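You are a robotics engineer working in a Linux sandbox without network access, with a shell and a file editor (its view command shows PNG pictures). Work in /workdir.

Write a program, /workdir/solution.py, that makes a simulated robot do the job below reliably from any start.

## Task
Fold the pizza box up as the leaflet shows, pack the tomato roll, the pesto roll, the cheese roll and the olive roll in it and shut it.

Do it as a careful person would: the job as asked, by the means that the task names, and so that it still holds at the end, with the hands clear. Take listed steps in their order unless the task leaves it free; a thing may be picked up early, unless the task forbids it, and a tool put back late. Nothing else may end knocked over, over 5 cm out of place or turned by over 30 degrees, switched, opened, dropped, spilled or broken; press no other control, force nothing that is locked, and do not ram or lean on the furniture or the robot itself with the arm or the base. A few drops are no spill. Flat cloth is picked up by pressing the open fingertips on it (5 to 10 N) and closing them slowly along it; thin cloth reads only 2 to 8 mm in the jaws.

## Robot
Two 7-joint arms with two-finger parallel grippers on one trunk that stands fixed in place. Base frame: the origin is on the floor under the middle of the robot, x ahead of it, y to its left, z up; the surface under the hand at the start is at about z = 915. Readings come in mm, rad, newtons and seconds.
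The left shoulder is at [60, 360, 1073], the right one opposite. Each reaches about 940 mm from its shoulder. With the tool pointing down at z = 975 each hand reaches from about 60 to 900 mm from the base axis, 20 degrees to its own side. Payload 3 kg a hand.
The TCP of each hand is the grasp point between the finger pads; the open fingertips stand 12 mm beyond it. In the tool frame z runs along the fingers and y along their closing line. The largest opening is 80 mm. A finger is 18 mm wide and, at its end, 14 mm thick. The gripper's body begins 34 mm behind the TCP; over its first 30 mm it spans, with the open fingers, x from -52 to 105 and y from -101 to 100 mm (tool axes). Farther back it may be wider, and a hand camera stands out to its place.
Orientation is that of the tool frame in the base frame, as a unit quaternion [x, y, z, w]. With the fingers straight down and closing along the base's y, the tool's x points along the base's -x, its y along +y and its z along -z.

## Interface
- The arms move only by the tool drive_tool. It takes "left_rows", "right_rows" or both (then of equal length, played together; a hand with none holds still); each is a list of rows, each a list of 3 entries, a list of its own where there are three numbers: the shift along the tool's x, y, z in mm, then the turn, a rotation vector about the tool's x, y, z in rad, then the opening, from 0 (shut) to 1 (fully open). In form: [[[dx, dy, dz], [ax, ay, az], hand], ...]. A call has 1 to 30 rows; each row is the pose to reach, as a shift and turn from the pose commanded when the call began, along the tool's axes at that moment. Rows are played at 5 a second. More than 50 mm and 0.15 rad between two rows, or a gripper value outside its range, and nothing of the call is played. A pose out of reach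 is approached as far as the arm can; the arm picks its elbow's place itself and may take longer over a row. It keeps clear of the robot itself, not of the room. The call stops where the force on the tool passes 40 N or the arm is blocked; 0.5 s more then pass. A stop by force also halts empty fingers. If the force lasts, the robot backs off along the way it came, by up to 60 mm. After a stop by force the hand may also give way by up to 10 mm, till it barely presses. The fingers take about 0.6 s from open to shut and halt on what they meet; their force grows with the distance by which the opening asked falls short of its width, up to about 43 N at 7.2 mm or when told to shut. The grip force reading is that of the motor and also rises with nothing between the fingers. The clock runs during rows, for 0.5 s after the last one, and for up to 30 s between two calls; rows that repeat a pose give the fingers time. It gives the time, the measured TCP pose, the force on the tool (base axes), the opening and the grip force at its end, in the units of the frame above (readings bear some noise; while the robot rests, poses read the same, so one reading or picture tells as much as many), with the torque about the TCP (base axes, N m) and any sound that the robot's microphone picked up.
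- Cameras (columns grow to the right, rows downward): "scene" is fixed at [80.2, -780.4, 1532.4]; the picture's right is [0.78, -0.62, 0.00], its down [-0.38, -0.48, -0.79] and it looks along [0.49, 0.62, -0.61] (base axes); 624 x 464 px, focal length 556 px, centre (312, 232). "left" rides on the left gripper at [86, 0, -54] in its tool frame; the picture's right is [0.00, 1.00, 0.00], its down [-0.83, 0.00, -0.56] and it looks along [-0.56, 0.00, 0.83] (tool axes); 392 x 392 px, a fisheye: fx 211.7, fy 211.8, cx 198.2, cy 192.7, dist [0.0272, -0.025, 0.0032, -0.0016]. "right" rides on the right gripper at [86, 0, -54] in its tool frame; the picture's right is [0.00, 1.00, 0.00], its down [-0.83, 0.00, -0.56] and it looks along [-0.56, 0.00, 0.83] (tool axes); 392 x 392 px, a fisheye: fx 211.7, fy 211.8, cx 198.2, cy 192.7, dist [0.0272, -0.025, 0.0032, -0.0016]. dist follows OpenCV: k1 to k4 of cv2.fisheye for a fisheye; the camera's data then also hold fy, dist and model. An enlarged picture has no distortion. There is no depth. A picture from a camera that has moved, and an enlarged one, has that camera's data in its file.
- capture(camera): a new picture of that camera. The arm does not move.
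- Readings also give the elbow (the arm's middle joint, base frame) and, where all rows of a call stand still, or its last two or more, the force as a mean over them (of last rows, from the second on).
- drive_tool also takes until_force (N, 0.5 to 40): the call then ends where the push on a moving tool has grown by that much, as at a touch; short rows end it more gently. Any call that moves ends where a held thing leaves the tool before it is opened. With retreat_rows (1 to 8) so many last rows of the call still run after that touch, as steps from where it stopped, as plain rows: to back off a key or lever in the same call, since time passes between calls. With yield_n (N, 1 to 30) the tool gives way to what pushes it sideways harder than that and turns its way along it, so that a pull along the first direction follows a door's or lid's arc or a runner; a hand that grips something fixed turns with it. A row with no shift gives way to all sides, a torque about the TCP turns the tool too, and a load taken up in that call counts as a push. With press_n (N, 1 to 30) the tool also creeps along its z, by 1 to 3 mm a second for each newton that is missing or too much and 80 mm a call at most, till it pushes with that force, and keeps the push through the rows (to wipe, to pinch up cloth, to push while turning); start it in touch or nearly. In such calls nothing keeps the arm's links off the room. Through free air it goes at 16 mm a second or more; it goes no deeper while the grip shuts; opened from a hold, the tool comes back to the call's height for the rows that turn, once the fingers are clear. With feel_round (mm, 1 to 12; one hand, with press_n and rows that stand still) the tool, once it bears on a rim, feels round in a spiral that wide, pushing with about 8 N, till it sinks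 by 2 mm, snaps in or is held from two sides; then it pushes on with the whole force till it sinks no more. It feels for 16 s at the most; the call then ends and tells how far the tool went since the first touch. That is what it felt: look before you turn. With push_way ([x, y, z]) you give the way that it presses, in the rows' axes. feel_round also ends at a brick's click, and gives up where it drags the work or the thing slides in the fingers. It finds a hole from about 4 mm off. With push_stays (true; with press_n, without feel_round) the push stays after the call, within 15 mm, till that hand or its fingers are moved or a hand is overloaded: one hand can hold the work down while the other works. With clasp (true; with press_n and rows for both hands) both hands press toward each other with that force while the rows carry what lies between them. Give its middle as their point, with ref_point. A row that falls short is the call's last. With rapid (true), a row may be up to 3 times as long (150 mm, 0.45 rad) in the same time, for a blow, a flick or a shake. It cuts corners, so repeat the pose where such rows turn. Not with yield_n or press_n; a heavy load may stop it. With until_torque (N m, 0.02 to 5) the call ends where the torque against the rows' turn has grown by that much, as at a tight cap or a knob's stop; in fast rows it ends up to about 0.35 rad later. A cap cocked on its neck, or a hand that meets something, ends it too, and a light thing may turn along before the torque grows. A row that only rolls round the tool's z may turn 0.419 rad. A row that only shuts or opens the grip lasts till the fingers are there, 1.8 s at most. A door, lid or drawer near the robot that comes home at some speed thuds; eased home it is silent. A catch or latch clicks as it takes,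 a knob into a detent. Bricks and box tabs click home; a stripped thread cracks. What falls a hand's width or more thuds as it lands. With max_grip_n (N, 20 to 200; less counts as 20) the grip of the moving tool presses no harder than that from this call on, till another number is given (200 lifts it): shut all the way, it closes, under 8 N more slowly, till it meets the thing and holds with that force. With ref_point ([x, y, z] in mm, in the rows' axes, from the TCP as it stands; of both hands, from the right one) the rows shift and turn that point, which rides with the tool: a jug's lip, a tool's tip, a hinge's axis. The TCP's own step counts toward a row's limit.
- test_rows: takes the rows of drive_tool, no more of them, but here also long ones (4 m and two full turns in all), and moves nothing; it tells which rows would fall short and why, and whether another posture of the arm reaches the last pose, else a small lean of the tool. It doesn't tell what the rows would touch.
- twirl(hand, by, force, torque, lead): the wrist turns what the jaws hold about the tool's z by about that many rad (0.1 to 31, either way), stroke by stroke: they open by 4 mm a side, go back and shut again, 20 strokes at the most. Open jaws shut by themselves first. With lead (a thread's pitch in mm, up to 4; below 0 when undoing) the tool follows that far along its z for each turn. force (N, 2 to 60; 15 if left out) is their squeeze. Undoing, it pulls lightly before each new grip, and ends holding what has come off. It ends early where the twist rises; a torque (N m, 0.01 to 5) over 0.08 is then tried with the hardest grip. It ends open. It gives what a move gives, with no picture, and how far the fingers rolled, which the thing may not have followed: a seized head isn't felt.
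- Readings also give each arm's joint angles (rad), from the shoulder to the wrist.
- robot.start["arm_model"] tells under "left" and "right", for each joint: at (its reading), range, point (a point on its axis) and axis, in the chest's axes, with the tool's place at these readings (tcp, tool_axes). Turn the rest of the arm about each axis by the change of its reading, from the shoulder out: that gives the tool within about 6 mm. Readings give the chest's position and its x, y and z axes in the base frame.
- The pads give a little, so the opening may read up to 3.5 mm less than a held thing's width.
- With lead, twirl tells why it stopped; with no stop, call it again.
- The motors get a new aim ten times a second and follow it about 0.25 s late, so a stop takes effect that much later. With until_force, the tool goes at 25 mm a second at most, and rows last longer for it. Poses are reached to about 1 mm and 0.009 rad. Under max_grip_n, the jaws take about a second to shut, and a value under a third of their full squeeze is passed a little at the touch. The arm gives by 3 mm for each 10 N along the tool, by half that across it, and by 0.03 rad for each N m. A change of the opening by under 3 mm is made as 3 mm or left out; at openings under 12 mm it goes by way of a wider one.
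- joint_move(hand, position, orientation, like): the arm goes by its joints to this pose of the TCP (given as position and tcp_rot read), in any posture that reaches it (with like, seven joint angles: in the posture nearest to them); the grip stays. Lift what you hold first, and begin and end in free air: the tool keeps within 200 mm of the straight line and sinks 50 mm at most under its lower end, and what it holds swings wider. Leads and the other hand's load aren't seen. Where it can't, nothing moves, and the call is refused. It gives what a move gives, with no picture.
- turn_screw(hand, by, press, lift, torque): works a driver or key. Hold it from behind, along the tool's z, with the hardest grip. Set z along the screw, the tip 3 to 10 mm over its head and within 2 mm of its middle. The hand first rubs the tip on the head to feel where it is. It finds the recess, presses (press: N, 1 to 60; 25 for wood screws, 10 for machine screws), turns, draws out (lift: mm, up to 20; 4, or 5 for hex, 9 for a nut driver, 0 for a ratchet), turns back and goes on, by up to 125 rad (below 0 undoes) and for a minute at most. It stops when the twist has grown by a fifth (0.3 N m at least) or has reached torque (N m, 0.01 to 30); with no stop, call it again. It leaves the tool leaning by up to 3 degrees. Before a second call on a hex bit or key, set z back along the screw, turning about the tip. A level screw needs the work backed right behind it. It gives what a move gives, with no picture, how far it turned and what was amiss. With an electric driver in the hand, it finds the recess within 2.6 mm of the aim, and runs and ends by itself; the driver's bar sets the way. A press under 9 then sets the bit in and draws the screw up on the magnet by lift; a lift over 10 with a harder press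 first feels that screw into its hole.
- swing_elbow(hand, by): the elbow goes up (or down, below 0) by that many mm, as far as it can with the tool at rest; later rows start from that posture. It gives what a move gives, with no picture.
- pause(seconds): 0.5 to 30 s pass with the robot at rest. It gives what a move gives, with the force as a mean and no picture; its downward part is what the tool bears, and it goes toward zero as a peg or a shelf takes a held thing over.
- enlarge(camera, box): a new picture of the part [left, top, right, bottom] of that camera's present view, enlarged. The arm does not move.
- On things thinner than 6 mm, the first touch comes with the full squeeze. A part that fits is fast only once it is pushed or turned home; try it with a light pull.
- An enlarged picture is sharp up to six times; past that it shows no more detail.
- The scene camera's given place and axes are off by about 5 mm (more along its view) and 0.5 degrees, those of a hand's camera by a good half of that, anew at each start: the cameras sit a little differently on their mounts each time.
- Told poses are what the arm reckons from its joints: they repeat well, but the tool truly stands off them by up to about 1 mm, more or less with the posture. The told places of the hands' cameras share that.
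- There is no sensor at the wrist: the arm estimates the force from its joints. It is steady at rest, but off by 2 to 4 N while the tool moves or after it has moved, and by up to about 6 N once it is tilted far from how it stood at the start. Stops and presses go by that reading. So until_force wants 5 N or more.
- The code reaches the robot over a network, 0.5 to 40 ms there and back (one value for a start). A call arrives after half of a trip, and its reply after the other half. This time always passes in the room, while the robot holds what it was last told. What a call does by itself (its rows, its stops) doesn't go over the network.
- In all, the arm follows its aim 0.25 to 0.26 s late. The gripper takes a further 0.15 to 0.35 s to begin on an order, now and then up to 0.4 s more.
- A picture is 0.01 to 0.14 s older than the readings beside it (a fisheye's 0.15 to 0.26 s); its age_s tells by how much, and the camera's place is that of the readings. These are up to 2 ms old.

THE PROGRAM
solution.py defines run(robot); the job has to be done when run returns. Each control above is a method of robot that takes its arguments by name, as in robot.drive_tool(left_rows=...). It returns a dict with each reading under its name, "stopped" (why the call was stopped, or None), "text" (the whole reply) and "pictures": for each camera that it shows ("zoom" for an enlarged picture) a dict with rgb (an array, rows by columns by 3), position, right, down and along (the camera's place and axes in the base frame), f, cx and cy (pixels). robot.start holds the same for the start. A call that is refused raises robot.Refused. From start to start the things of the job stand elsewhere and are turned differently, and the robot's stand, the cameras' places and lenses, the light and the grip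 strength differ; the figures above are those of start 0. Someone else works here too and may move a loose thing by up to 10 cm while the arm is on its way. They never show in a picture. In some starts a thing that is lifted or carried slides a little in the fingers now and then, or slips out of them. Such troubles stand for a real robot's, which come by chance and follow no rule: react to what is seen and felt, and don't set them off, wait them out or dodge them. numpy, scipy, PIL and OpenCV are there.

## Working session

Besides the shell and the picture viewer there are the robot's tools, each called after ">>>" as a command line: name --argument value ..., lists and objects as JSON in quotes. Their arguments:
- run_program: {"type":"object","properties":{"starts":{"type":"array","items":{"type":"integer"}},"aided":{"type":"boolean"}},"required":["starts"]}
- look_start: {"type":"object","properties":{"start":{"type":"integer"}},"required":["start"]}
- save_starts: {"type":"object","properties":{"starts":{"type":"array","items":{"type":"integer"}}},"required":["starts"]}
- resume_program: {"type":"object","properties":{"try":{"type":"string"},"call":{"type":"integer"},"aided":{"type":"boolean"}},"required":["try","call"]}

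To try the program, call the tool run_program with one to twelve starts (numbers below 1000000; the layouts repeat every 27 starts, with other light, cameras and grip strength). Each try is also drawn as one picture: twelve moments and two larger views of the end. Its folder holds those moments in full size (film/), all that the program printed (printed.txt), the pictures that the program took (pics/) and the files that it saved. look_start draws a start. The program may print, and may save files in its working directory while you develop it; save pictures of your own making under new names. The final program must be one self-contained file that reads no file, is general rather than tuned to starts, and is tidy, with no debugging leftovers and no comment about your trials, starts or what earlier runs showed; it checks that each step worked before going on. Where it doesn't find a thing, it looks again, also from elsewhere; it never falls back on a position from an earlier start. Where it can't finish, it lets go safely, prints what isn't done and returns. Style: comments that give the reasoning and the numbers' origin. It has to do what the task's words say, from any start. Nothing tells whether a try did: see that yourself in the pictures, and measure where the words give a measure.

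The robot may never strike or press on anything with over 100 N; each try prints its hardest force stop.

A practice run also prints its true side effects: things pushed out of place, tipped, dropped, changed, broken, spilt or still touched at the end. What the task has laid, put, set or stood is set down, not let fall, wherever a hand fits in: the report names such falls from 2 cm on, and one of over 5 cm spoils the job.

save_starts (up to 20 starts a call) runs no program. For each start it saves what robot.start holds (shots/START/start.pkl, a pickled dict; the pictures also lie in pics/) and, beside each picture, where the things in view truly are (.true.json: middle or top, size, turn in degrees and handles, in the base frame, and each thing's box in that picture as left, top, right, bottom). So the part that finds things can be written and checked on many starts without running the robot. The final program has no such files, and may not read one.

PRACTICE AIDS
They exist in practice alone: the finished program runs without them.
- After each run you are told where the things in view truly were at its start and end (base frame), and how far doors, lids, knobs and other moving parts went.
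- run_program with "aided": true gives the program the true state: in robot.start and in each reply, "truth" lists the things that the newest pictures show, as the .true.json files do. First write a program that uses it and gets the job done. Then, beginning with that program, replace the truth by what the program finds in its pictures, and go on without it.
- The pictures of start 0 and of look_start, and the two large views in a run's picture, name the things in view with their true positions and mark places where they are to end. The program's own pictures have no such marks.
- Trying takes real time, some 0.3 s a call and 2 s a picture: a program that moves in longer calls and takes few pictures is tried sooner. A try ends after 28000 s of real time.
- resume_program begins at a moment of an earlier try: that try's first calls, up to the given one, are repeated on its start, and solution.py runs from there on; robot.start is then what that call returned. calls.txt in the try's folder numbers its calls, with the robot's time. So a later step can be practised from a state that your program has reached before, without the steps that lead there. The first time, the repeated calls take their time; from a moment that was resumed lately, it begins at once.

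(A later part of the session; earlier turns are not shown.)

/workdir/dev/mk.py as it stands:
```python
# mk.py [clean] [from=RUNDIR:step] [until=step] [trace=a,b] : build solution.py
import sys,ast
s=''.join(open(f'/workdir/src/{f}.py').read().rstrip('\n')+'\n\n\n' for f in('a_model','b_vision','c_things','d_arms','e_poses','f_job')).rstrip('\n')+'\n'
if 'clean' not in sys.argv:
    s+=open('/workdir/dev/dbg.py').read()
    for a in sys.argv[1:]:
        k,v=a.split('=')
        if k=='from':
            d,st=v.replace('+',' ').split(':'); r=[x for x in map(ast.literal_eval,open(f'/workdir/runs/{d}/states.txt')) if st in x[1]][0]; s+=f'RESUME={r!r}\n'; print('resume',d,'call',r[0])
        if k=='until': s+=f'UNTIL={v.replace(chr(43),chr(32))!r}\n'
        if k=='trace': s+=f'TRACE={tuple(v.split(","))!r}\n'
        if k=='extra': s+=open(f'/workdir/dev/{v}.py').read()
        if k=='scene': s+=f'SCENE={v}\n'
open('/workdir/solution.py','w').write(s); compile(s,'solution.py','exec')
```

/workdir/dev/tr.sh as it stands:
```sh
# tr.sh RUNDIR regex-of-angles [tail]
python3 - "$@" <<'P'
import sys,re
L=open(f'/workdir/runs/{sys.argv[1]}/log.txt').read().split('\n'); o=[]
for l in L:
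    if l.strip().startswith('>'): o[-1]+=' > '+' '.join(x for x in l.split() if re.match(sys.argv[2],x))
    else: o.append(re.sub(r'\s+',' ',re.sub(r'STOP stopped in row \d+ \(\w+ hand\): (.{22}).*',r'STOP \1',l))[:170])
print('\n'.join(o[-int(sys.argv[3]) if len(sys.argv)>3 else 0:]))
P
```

>>> resume_program --try "071_start11" --call 155 --aided true

```text
start 11: the program ran to its end; ended at 441 s after 80 calls; force stops 0; side effects: pizza box front is still touched; pizza box inner is still touched; picture: runs/076_start11/film.png
truly, at the start (base frame, mm): pizza box middle [604.0, -180.0, 916.0], turned -166.0 degrees; tomato roll middle [585.0, 199.0, 929.0], turned -109.0 degrees; pizza box inside top [605.0, -182.0, 918.0], turned -166.0 degrees; pesto roll middle [613.0, 279.0, 929.0], turned -39.0 degrees; cheese roll middle [506.0, 227.0, 929.0], turned 31.0 degrees; olive roll middle [533.0, 306.0, 929.0], turned 101.0 degrees; pizza box right side middle [497.0, -207.0, 916.0], turned to 0.0 degrees (shut 90.0, open 0.0); pizza box front wall middle [577.0, -68.0, 916.0], turned to -0.0 degrees (shut 90.0, open 0.0); pizza box wall top middle [571.0, -41.0, 916.0], turned to -0.0 degrees (shut 90.0, open 0.0); pizza box right front ear middle [469.0, -92.0, 916.0], turned to -0.0 degrees (shut 90.0, open 0.0); small baking tin middle [559.0, 253.0, 920.0], turned -109.0 degrees; pizza box back wall middle [632.0, -293.0, 916.0], turned to -0.0 degrees (shut 90.0, open 0.0); pizza box left side middle [712.0, -154.0, 916.0], turned to 0.0 degrees (shut 90.0, open 0.0); pizza box inner wall middle [564.0, -15.0, 916.0], turned to 0.0 degrees (shut 90.0, open 0.0); pizza box right back ear middle [524.0, -318.0, 916.0], turned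 to 0.0 degrees (shut 90.0, open 0.0); pizza box left front ear middle [684.0, -40.0, 916.0], turned to -0.0 degrees (shut 90.0, open 0.0)
truly, at the end (base frame, mm): pizza box middle [529.0, -166.0, 917.0], turned -180.0 degrees; tomato roll middle [585.0, 199.0, 929.0], turned -109.0 degrees; pizza box inside top [529.0, -168.0, 918.0], turned -180.0 degrees; pesto roll middle [613.0, 279.0, 929.0], turned -39.0 degrees; cheese roll middle [506.0, 227.0, 929.0], turned 31.0 degrees; olive roll middle [533.0, 306.0, 929.0], turned 101.0 degrees; pizza box right front ear middle [472.0, -78.0, 941.0], turned to 89.6 degrees (shut 90.0, open 0.0); pizza box inner wall middle [529.0, -81.0, 941.0], turned to 91.0 degrees (shut 90.0, open 0.0); pizza box front wall middle [529.0, -74.0, 941.0], turned to 89.5 degrees (shut 90.0, open 0.0); pizza box wall top middle [529.0, -78.0, 965.0], turned to 89.5 degrees (shut 90.0, open 0.0); pizza box right side middle [442.0, -166.0, 941.0], turned to 89.1 degrees (shut 90.0, open 0.0); pizza box left side middle [616.0, -166.0, 941.0], turned to 89.2 degrees (shut 90.0, open 0.0); pizza box right back ear middle [469.0, -254.0, 941.0], turned to 89.6 degrees (shut 90.0, open 0.0); pizza box left back ear middle [591.0, -265.0, 941.0], turned to 67.1 degrees (shut 90.0, open 0.0); pizza box back wall middle [529.0, -282.0, 917.0], turned to 0.0 degrees (shut 90.0, open 0.0); pizza box lid middle [529.0, -392.0, 917.0], turned to -0.0 degrees (shut 90.0, open 0.0)
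truly, parts that move: pizza box right side turns from 90 (shut) to 0 (open) degrees: 0 at the start, 0 to 90 on the way, 89.1 at the end; pizza box front wall turns from 90 (shut) to 0 (open) degrees: -0 at the start, -0 to 90.6 on the way, 89.5 at the end; pizza box wall top turns from 90 (shut) to 0 (open) degrees: -0 at the start, -0 to 98.2 on the way, 89.5 at the end; pizza box right front ear turns from 90 (shut) to 0 (open) degrees: -0 at the start, -0 to 90.4 on the way, 89.6 at the end; pizza box back wall turns from 90 (shut) to 0 (open) degrees: -0 at the start, -1.7 to 0.4 on the way, 0 at the end; pizza box left side turns from 90 (shut) to 0 (open) degrees: 0 at the start, 0 to 91.4 on the way, 89.2 at the end; pizza box inner wall turns from 90 (shut) to 0 (open) degrees: 0 at the start, 0 to 107.3 on the way, 91 at the end; pizza box right back ear turns from 90 (shut) to 0 (open) degrees: 0 at the start, 0 to 151 on the way, 89.6 at the end
roll the front wall over: test
```

```bash
cd /workdir; bash dev/tr.sh 076_start11 'front|top|inner|Ffe|Nfe|Fside' 42 | grep -v "withdraw\|rest:\|let_go\|look:\|hold_near\|pinch_back" | cut -c1-150
```

```text
 m193 slide:1136 t374 R [90.5 57.8 28.6] e [-0.1 -0.2 0.5] F [ 1.9 0.6 -1.5] w 2.8 g 21.6 
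 #195 fit ok [ 527. -164. 179.9] share 0.79 doubt 0.4 true-est u -2.0 v -0.0 yaw 0.1 tilt 2 | front=48 inner=36 Fbe=67 Ffe=76 Nbe=66 Nfe=76 Nside=78 t
 at [ 527. -164. 179.9] depth 89.0
 m196 raise_front_wall_again:1237 t377 L [ 29.8 -96. 30.2] e [-0.2 -0.1 0.9] F [-0.3 -0.2 -0.4] w 80.0 g 0.0  > front=42 inner=40 Ffe=73 Fside=78 Nfe=
 m198 raise_front_wall_again:1238 t379 L [ 30.2 -62.9 39.8] e [ 0.2 -0.3 0.3] F [-1.1 -1.3 0.2] w 80.0 g 0.1  > front=78 inner=36 Ffe=96 Fside=74 Nfe=
 m200 set_near_side:1193 t380 R [85.1 57. 28.7] e [ 0.6 -0.4 0.5] F [ 2.5 1.6 -1.5] w 2.8 g 21.6 
 m201 raise_front_wall_again:1240 t383 L [ 30.2 -64. 66.2] e [ 0.2 -1.6 0. ] F [-2.1 -2.1 0.1] w 80.0 g 0.1  > front=88 inner=34 Ffe=104 Fside=77 Nfe=
 m203 raise_front_wall_again:1241 t384 L [ 29.9 -77.9 54.2] e [-0.1 -1.7 -0.4] F [-2.6 -2.3 -0.4] w 44.6 g 1.9  > front=87 inner=34 Ffe=99 Fside=78 Nf
 m205 raise_front_wall_again:1242 t386 L [ 29.9 -71.7 41.2] e [-0.1 -0.7 0.7] F [-0.4 -0.5 1.9] w 44.3 g 0.3  > front=89 inner=49 Fside=86 Nfe=90 top=
 m207 roll_over:1260 t388 L [ 29.8 -74. 39. ] e [-0.2 -0. 0.9] F [ 0.4 -0.9 2.5] w 40.3 g 1.6 
 m208 roll_over:1260 t389 L [ 29.6 -73.8 33.2] e [-0.4 0.1 0.5] F [ 0.1 -0.8 1.9] w 39.7 g 1.2 
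 m209 roll_over:1260 t390 L [ 29.8 -74.2 27.6] e [-0.2 0.1 0.7] F [-0.5 -1.3 1.3] w 37.8 g 2.2 
 m210 roll_over:1260 t391 L [ 29.7 -75.3 22. ] e [-0.3 -0.2 1. ] F [-0.8 0.9 2.4] w 37.2 g 0.4 
 m211 roll_over:1260 t392 L [ 30.2 -76.8 15.8] e [ 0.2 -0.4 0.7] F [-0.1 -1.5 1.8] w 33.2 g 2.7 
 m212 roll_over:1260 t394 L [ 29.7 -78.5 9.5] e [-0.3 -0.4 0. ] F [-1.5 -0.8 -3.2] w 30.7 g 3.5 
 m213 roll_over:1260 t396 L [ 29.7 -81.7 9.8] e [-0.3 0.3 0.3] F [-0.8 1.1 -0.5] w 24.2 g 2.4 
 m214 roll_over:1260 t397 L [ 30.3 -83.8 10.3] e [0.3 0.2 0.8] F [-0.6 3.2 0.6] w 21.1 g 8.6 
 m215 seat_tabs:1273 t399 L [ 29.8 -89.7 9.9] e [-0.2 0.8 1.4] F [1.5 3.9 4.7] w 9.3 g 21.9 
 M216 seat_tabs:1277 t402 L [ 28.7 -89. 6.1] e [-1.3 1.5 -2.4] F [ 4.4 -3. 24. ] w 9.3 g 22.0 ['heard: click, click']
 m217 seat_tabs:1278 t404 L [ 28.7 -88.7 7.1] e [-1.3 1.8 -1.4] F [0.6 0.8 1.5] w 13.3 g 0.1 
 m218 seat_tabs:1281 t407 L [ 28.4 -87.2 4.8] e [-0.3 1.6 -2.3] F [ 3. -1.6 19.3] w 13.3 g 0.1 
 m219 seat_tabs:1282 t408 L [ 29.5 -89.2 6.2] e [ 0.8 -0.4 -12.9] F [ 1. 1.1 -1.1] w 13.3 g 0.3 
 m220 seat_tabs:1285 t410 L [ 29.6 -88. 80.4] e [-0.4 0.5 0.4] F [-1.6 1.3 -0.5] w 32.2 g 0.1 
 #222 fit ok [ 528.2 -165.7 180. ] share 0.71 doubt 0.5 front:88/89.4 true-est u -0.8 v -1.7 yaw 0.0 tilt 1 | back=-1 front=89 inner=90 Fbe=67 Fside=8
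== square the near back ear call 222 t 412
 m225 hold_front_wall:1112 t418 L [ 29.4 -88.1 75.6] e [-0.6 0.4 0.6] F [-0.2 0.4 -0.3] w 31.6 g 0.1 
 m226 hold_front_wall:1113 t419 L [ 28.8 -87.7 20.4] e [-1.2 0.8 0.4] F [-0.3 -0. 0. ] w 31.6 g 0.1 
 m227 grasp:1038 t421 L [ 29.3 -88.1 20.2] e [-0.7 0.4 0.2] F [-0.8 0.1 -0.4] w 9.3 g 22.2 
 at [ 528.2 -165.7 180. ] depth 90.0
 #234 fit ok [ 531.2 -167.6 180. ] share 0.67 doubt 0.4 ear++:84/89.6 true-est u 2.2 v -1.6 yaw 0.0 tilt 0 | front=90 inner=91 Fbe=67 Fside=89 Nbe=90 
 end t 440.9 front=90 inner=91 Fbe=67 Fside=89 Nbe=90 Nfe=90 Nside=89 top=90
```

```bash
cd /workdir && ls && wc -l src/*.py && cp -r src bak/src_076 && python3 dev/mk.py && wc -l solution.py
```

```text
bak
dev
geo.py
pics
runs
shots
solution.py
src
start0
  152 src/a_model.py
  247 src/b_vision.py
   60 src/c_things.py
  141 src/d_arms.py
  220 src/e_poses.py
  849 src/f_job.py
 1669 total
1788 solution.py
```

>>> run_program --starts '[12,13,5,9]' --aided true

```text
start 12: the program ran to its end; ended at 772 s after 413 calls; force stops 0; side effects: none; picture: runs/077_start12/film.png
truly, at the start (base frame, mm): pizza box middle [674.0, -289.0, 916.0], turned 157.0 degrees; tomato roll middle [664.0, 23.0, 929.0], turned -177.0 degrees; pizza box inside top [673.0, -290.0, 918.0], turned 157.0 degrees; pesto roll middle [748.0, 27.0, 929.0], turned -107.0 degrees; cheese roll middle [660.0, 107.0, 929.0], turned -37.0 degrees; olive roll middle [744.0, 111.0, 929.0], turned 33.0 degrees; pizza box right side middle [572.0, -246.0, 916.0], turned to -0.0 degrees (shut 90.0, open 0.0); pizza box right back ear middle [527.0, -352.0, 916.0], turned to 0.0 degrees (shut 90.0, open 0.0); pizza box back wall middle [629.0,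 -395.0, 916.0], turned to -0.0 degrees (shut 90.0, open 0.0); pizza box right front ear middle [617.0, -138.0, 916.0], turned to -0.0 degrees (shut 90.0, open 0.0); pizza box front wall middle [718.0, -182.0, 916.0], turned to -0.0 degrees (shut 90.0, open 0.0); pizza box right lid wing middle [492.0, -461.0, 916.0], turned to 0.0 degrees (shut 90.0, open 0.0); pizza box wall top middle [729.0, -157.0, 916.0], turned to -0.0 degrees (shut 90.0, open 0.0); pizza box left side middle [776.0, -331.0, 916.0], turned to -0.0 degrees (shut 90.0, open 0.0); pizza box lid middle [586.0, -497.0, 916.0], turned to -0.0 degrees (shut 90.0, open 0.0); pizza box left back ear middle [731.0, -437.0, 916.0], turned to 0.0 degrees (shut 90.0, open 0.0)
truly, at the end (base frame, mm): olive roll middle [600.0, -127.0, 928.0], turned 76.0 degrees; pizza box wall top middle [631.0, -77.0, 965.0], turned to 86.8 degrees (shut 90.0, open 0.0); pizza box front wall middle [631.0, -74.0, 941.0], turned to 89.4 degrees (shut 90.0, open 0.0); pizza box inner wall middle [631.0, -81.0, 941.0], turned to 92.3 degrees (shut 90.0, open 0.0); pizza box lid middle [631.0, -173.0, 963.0], turned to 93.3 degrees (shut 90.0, open 0.0); small baking tin middle [704.0, 67.0, 920.0], turned -177.0 degrees; pizza box right lid wing middle [549.0, -169.0, 945.0], turned to 90.5 degrees (shut 90.0, open 0.0); pizza box right side middle [544.0, -165.0, 941.0], turned to 89.3 degrees (shut 90.0, open 0.0); pizza box back wall middle [630.0, -258.0, 941.0], turned to 87.4 degrees (shut 90.0, open 0.0); pizza box left side middle [717.0, -166.0, 941.0], turned to 89.3 degrees (shut 90.0, open 0.0); toaster browning dial middle [827.0, 60.0, 953.0], turned to 100.0 degrees (shut 0.0, open 250.0); toaster cancel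 button middle [830.0, 120.0, 953.0], slid to -0.0 (shut 0.0, open 2.0); toaster lever middle [936.0, 90.0, 1041.0], slid to -0.0 (shut 0.0, open 76.0); kitchen scale tare button middle [826.0, 227.0, 934.0], slid to -0.0 (shut 0.0, open 2.0); toaster middle [967.0, 90.0, 1010.0], turned -90.0 degrees
truly, parts that move: pizza box right side turns from 90 (shut) to 0 (open) degrees: -0 at the start, -0 to 96.6 on the way, 89.3 at the end; pizza box right back ear turns from 90 (shut) to 0 (open) degrees: 0 at the start, 0 to 150.7 on the way, 89.5 at the end; pizza box back wall turns from 90 (shut) to 0 (open) degrees: -0 at the start, -5.3 to 90.5 on the way, 87.4 at the end; pizza box right front ear turns from 90 (shut) to 0 (open) degrees: -0 at the start, -0 to 121.3 on the way, 89.6 at the end; pizza box front wall turns from 90 (shut) to 0 (open) degrees: -0 at the start, -0 to 90.7 on the way, 89.4 at the end; pizza box right lid wing turns from 90 (shut) to 0 (open) degrees: 0 at the start, -0.1 to 158.7 on the way, 90.5 at the end; pizza box wall top turns from 90 (shut) to 0 (open) degrees: -0 at the start, -0 to 97.4 on the way, 86.8 at the end; pizza box left side turns from 90 (shut) to 0 (open) degrees: -0 at the start, -0 to 134.9 on the way, 89.3 at the end
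fold in the far wing: stopped in row 14 (left hand): the arm was blocked (arm near the other arm); the commanded pose is now the measured one
The box is folded, packed and shut.

start 13: the program ran to its end; ended at 709 s after 384 calls; force stops 0; side effects: none; picture: runs/077_start13/film.png
truly, at the start (base frame, mm): pizza box middle [720.0, -223.0, 916.0], turned 165.0 degrees; tomato roll middle [749.0, 112.0, 929.0], turned -88.0 degrees; pizza box inside top [719.0, -224.0, 918.0], turned 165.0 degrees; pesto roll middle [746.0, 196.0, 929.0], turned -18.0 degrees; cheese roll middle [666.0, 108.0, 929.0], turned 52.0 degrees; olive roll middle [662.0, 192.0, 929.0], turned 122.0 degrees; small baking tin middle [706.0, 152.0, 920.0], turned -88.0 degrees; pizza box right side middle [613.0, -194.0, 916.0], turned to -0.0 degrees (shut 90.0, open 0.0); pizza box right back ear middle [584.0, -306.0, 916.0], turned to 0.0 degrees (shut 90.0, open 0.0); pizza box back wall middle [690.0, -335.0, 916.0], turned to -0.0 degrees (shut 90.0, open 0.0); pizza box right lid wing middle [564.0, -419.0, 916.0], turned to 0.0 degrees (shut 90.0, open 0.0); pizza box right front ear middle [643.0, -81.0, 916.0], turned to -0.0 degrees (shut 90.0, open 0.0); pizza box lid middle [662.0, -441.0, 916.0], turned to 0.0 degrees (shut 90.0, open 0.0); pizza box front wall middle [750.0, -111.0, 916.0], turned to -0.0 degrees (shut 90.0, open 0.0); pizza box left side middle [827.0, -251.0, 916.0], turned to 0.0 degrees (shut 90.0, open 0.0); pizza box left back ear middle [797.0, -362.0, 916.0], turned to 0.0 degrees (shut 90.0, open 0.0)
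truly, at the end (base frame, mm): pizza box middle [679.0, -99.0, 916.0], turned 180.0 degrees; pizza box inside top [679.0, -101.0, 918.0], turned 180.0 degrees; olive roll middle [647.0, -64.0, 928.0], turned 167.0 degrees; pizza box wall top middle [679.0, -11.0, 965.0], turned to 87.2 degrees (shut 90.0, open 0.0); pizza box front wall middle [679.0, -7.0, 941.0], turned to 89.4 degrees (shut 90.0, open 0.0); pizza box inner wall middle [679.0, -14.0, 941.0], turned to 92.0 degrees (shut 90.0, open 0.0); pizza box lid middle [679.0, -106.0, 963.0], turned to 93.6 degrees (shut 90.0, open 0.0); small baking tin middle [706.0, 152.0, 920.0], turned -88.0 degrees; pizza box right lid wing middle [597.0, -103.0, 944.0], turned to 89.8 degrees (shut 90.0, open 0.0); pizza box right side middle [592.0, -99.0, 941.0], turned to 89.4 degrees (shut 90.0, open 0.0); pizza box back wall middle [679.0, -192.0, 941.0], turned to 87.4 degrees (shut 90.0, open 0.0); pizza box left side middle [766.0, -100.0, 941.0], turned to 89.4 degrees (shut 90.0, open 0.0); toaster browning dial middle [877.0, 110.0, 953.0], turned to 100.0 degrees (shut 0.0, open 250.0); toaster lever middle [986.0, 140.0, 1041.0], slid to -0.0 (shut 0.0, open 76.0); kitchen scale tare button middle [876.0, 277.0, 934.0], slid to -0.0 (shut 0.0, open 2.0); toaster middle [1017.0, 140.0, 1010.0], turned -90.0 degrees
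truly, parts that move: pizza box right side turns from 90 (shut) to 0 (open) degrees: -0 at the start, -0 to 98.3 on the way, 89.4 at the end; pizza box right back ear turns from 90 (shut) to 0 (open) degrees: 0 at the start, 0 to 151.1 on the way, 89.5 at the end; pizza box back wall turns from 90 (shut) to 0 (open) degrees: -0 at the start, -2.7 to 90.5 on the way, 87.4 at the end; pizza box right lid wing turns from 90 (shut) to 0 (open) degrees: 0 at the start, -0.1 to 156.9 on the way, 89.8 at the end; pizza box right front ear turns from 90 (shut) to 0 (open) degrees: -0 at the start, -0 to 124.6 on the way, 89.6 at the end; pizza box lid turns from 90 (shut) to 0 (open) degrees: 0 at the start, -3.5 to 93.6 on the way, 93.6 at the end; pizza box front wall turns from 90 (shut) to 0 (open) degrees: -0 at the start, -0 to 90.6 on the way, 89.4 at the end; pizza box left side turns from 90 (shut) to 0 (open) degrees: 0 at the start, 0 to 135.1 on the way, 89.4 at the end
The box is folded, packed and shut.

start 5: the program ran to its end; ended at 720 s after 390 calls; force stops 0; side effects: none; picture: runs/077_start5/film.png
truly, at the start (base frame, mm): pizza box middle [701.0, -186.0, 916.0], turned 176.0 degrees; tomato roll middle [639.0, 230.0, 929.0], turned 90.0 degrees; pizza box inside top [700.0, -188.0, 918.0], turned 176.0 degrees; pesto roll middle [640.0, 146.0, 929.0], turned 160.0 degrees; cheese roll middle [723.0, 230.0, 929.0], turned -130.0 degrees; olive roll middle [724.0, 146.0, 929.0], turned -60.0 degrees; pizza box right side middle [590.0, -179.0, 916.0], turned to 0.0 degrees (shut 90.0, open 0.0); small baking tin middle [681.0, 188.0, 920.0], turned 90.0 degrees; pizza box right back ear middle [583.0, -294.0,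 916.0], turned to 0.0 degrees (shut 90.0, open 0.0); pizza box right front ear middle [598.0, -62.0, 916.0], turned to -0.0 degrees (shut 90.0, open 0.0); pizza box back wall middle [693.0, -302.0, 916.0], turned to -0.0 degrees (shut 90.0, open 0.0); pizza box front wall middle [708.0, -71.0, 916.0], turned to -0.0 degrees (shut 90.0, open 0.0); pizza box right lid wing middle [585.0, -409.0, 916.0], turned to 0.0 degrees (shut 90.0, open 0.0); pizza box wall top middle [710.0, -43.0, 916.0], turned to -0.0 degrees (shut 90.0, open 0.0); pizza box inner wall middle [711.0, -16.0, 916.0], turned to 0.0 degrees (shut 90.0, open 0.0); pizza box lid middle [686.0, -412.0, 916.0], turned to 0.0 degrees (shut 90.0, open 0.0)
truly, at the end (base frame, mm): pizza box middle [627.0, -114.0, 916.0], turned 179.0 degrees; pizza box inside top [627.0, -116.0, 918.0], turned 179.0 degrees; olive roll middle [597.0, -78.0, 928.0], turned -16.0 degrees; pizza box wall top middle [628.0, -26.0, 965.0], turned to 87.0 degrees (shut 90.0, open 0.0); pizza box front wall middle [628.0, -22.0, 941.0], turned to 89.4 degrees (shut 90.0, open 0.0); pizza box inner wall middle [628.0, -30.0, 941.0], turned to 92.1 degrees (shut 90.0, open 0.0); pizza box lid middle [627.0, -121.0, 963.0], turned to 93.5 degrees (shut 90.0, open 0.0); pizza box right lid wing middle [545.0, -118.0, 944.0], turned to 90.2 degrees (shut 90.0, open 0.0); small baking tin middle [681.0, 188.0, 920.0], turned 90.0 degrees; pizza box right side middle [540.0, -113.0, 941.0], turned to 89.3 degrees (shut 90.0, open 0.0); pizza box back wall middle [626.0, -207.0, 941.0], turned to 87.4 degrees (shut 90.0, open 0.0); pizza box left side middle [714.0, -115.0, 941.0], turned to 89.4 degrees (shut 90.0, open 0.0);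 toaster browning dial middle [827.0, 60.0, 953.0], turned to 100.0 degrees (shut 0.0, open 250.0); toaster cancel button middle [830.0, 120.0, 953.0], slid to -0.0 (shut 0.0, open 2.0); toaster lever middle [936.0, 90.0, 1041.0], slid to -0.0 (shut 0.0, open 76.0); kitchen scale tare button middle [826.0, 227.0, 934.0], slid to -0.0 (shut 0.0, open 2.0)
truly, parts that move: pizza box right side turns from 90 (shut) to 0 (open) degrees: 0 at the start, 0 to 97.7 on the way, 89.3 at the end; pizza box right back ear turns from 90 (shut) to 0 (open) degrees: 0 at the start, 0 to 152.3 on the way, 89.6 at the end; pizza box right front ear turns from 90 (shut) to 0 (open) degrees: -0 at the start, -0 to 122.3 on the way, 89.6 at the end; pizza box back wall turns from 90 (shut) to 0 (open) degrees: -0 at the start, -5 to 90.5 on the way, 87.4 at the end; pizza box front wall turns from 90 (shut) to 0 (open) degrees: -0 at the start, -0 to 90.6 on the way, 89.4 at the end; pizza box right lid wing turns from 90 (shut) to 0 (open) degrees: 0 at the start, 0 to 157.8 on the way, 90.2 at the end; pizza box wall top turns from 90 (shut) to 0 (open) degrees: -0 at the start, -0 to 98 on the way, 87 at the end; pizza box inner wall turns from 90 (shut) to 0 (open) degrees: 0 at the start, 0 to 107.8 on the way, 92.1 at the end
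pack the cheese roll: the roll is no longer where it was
The box is folded, packed and shut.

start 9: the program ran to its end; ended at 790 s after 418 calls; force stops 0; side effects: none; picture: runs/077_start9/film.png
truly, at the start (base frame, mm): pizza box middle [701.0, -257.0, 916.0], turned 153.0 degrees; tomato roll middle [700.0, 117.0, 929.0], turned 12.0 degrees; pizza box inside top [700.0, -259.0, 918.0], turned 153.0 degrees; pesto roll middle [618.0, 99.0, 929.0], turned 82.0 degrees; cheese roll middle [718.0, 35.0, 929.0], turned 152.0 degrees; olive roll middle [635.0, 17.0, 929.0], turned -138.0 degrees; small baking tin middle [668.0, 67.0, 920.0], turned 12.0 degrees; kitchen scale tare button middle [826.0, 177.0, 934.0], slid to -0.0 (shut 0.0, open 2.0); pizza box right back ear middle [551.0, -310.0, 916.0], turned to 0.0 degrees (shut 90.0, open 0.0); pizza box right lid wing middle [508.0, -417.0, 916.0], turned to 0.0 degrees (shut 90.0, open 0.0); pizza box right side middle [602.0, -207.0, 916.0], turned to 0.0 degrees (shut 90.0, open 0.0); pizza box back wall middle [649.0, -361.0, 916.0], turned to -0.0 degrees (shut 90.0, open 0.0); toaster browning dial middle [827.0, 10.0, 953.0], turned to 100.0 degrees (shut 0.0, open 250.0); pizza box lid middle [599.0, -459.0, 916.0], turned to -0.0 degrees (shut 90.0, open 0.0); kitchen scale middle [910.0, 235.0, 924.0], turned -88.0 degrees; kettle switch middle [863.0, 428.0, 953.0], turned to 0.0 degrees (shut 0.0, open 14.0)
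truly, at the end (base frame, mm): pizza box middle [640.0, -180.0, 916.0], turned 179.0 degrees; tomato roll middle [608.0, -213.0, 928.0], turned -33.0 degrees; pizza box inside top [640.0, -181.0, 918.0], turned 179.0 degrees; pesto roll middle [676.0, -147.0, 928.0], turned 36.0 degrees; cheese roll middle [610.0, -145.0, 928.0], turned -163.0 degrees; olive roll middle [675.0, -214.0, 928.0], turned -93.0 degrees; pizza box wall top middle [641.0, -91.0, 965.0], turned to 86.9 degrees (shut 90.0, open 0.0); pizza box front wall middle [641.0, -88.0, 941.0], turned to 89.4 degrees (shut 90.0, open 0.0); pizza box inner wall middle [641.0, -95.0, 941.0], turned to 92.3 degrees (shut 90.0, open 0.0); small baking tin middle [668.0, 67.0, 920.0], turned 12.0 degrees; pizza box lid middle [639.0, -187.0, 963.0], turned to 93.6 degrees (shut 90.0, open 0.0); pizza box right lid wing middle [558.0, -183.0, 944.0], turned to 91.0 degrees (shut 90.0, open 0.0); pizza box right side middle [553.0, -178.0, 941.0], turned to 89.4 degrees (shut 90.0, open 0.0); pizza box right back ear middle [579.0, -267.0, 941.0], turned to 89.5 degrees (shut 90.0, open 0.0); pizza box back wall middle [638.0, -272.0, 941.0], turned to 87.4 degrees (shut 90.0, open 0.0); pizza box left back ear middle [698.0, -269.0, 941.0], turned to 89.5 degrees (shut 90.0, open 0.0)
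truly, parts that move: kitchen scale tare button slides from 0 (shut) to 2 (open) mm: -0 at the start, -0 to -0 on the way, -0 at the end; pizza box right back ear turns from 90 (shut) to 0 (open) degrees: 0 at the start, 0 to 151.3 on the way, 89.5 at the end; pizza box right lid wing turns from 90 (shut) to 0 (open) degrees: 0 at the start, 0 to 158.4 on the way, 91 at the end; pizza box right side turns from 90 (shut) to 0 (open) degrees: 0 at the start, -0.1 to 97.8 on the way, 89.4 at the end; pizza box back wall turns from 90 (shut) to 0 (open) degrees: -0 at the start, -6.6 to 90.5 on the way, 87.4 at the end; toaster browning dial turns from 0 (shut) to 250 (open) degrees: 100 at the start, 100 to 100 on the way, 100 at the end; pizza box lid turns from 90 (shut) to 0 (open) degrees: -0 at the start, -3.4 to 93.6 on the way, 93.6 at the end; kettle switch turns from 0 (shut) to 14 (open) degrees: 0 at the start, 0 to 0 on the way, 0 at the end
fold in the far wing: stopped in row 3 (left hand): the arm was blocked (arm near the other arm); the commanded pose is now the measured one
fold in the far wing: stopped in row 17 (left hand): the arm was blocked (arm near the other arm); the commanded pose is now the measured one
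The box is folded, packed and shut.
```

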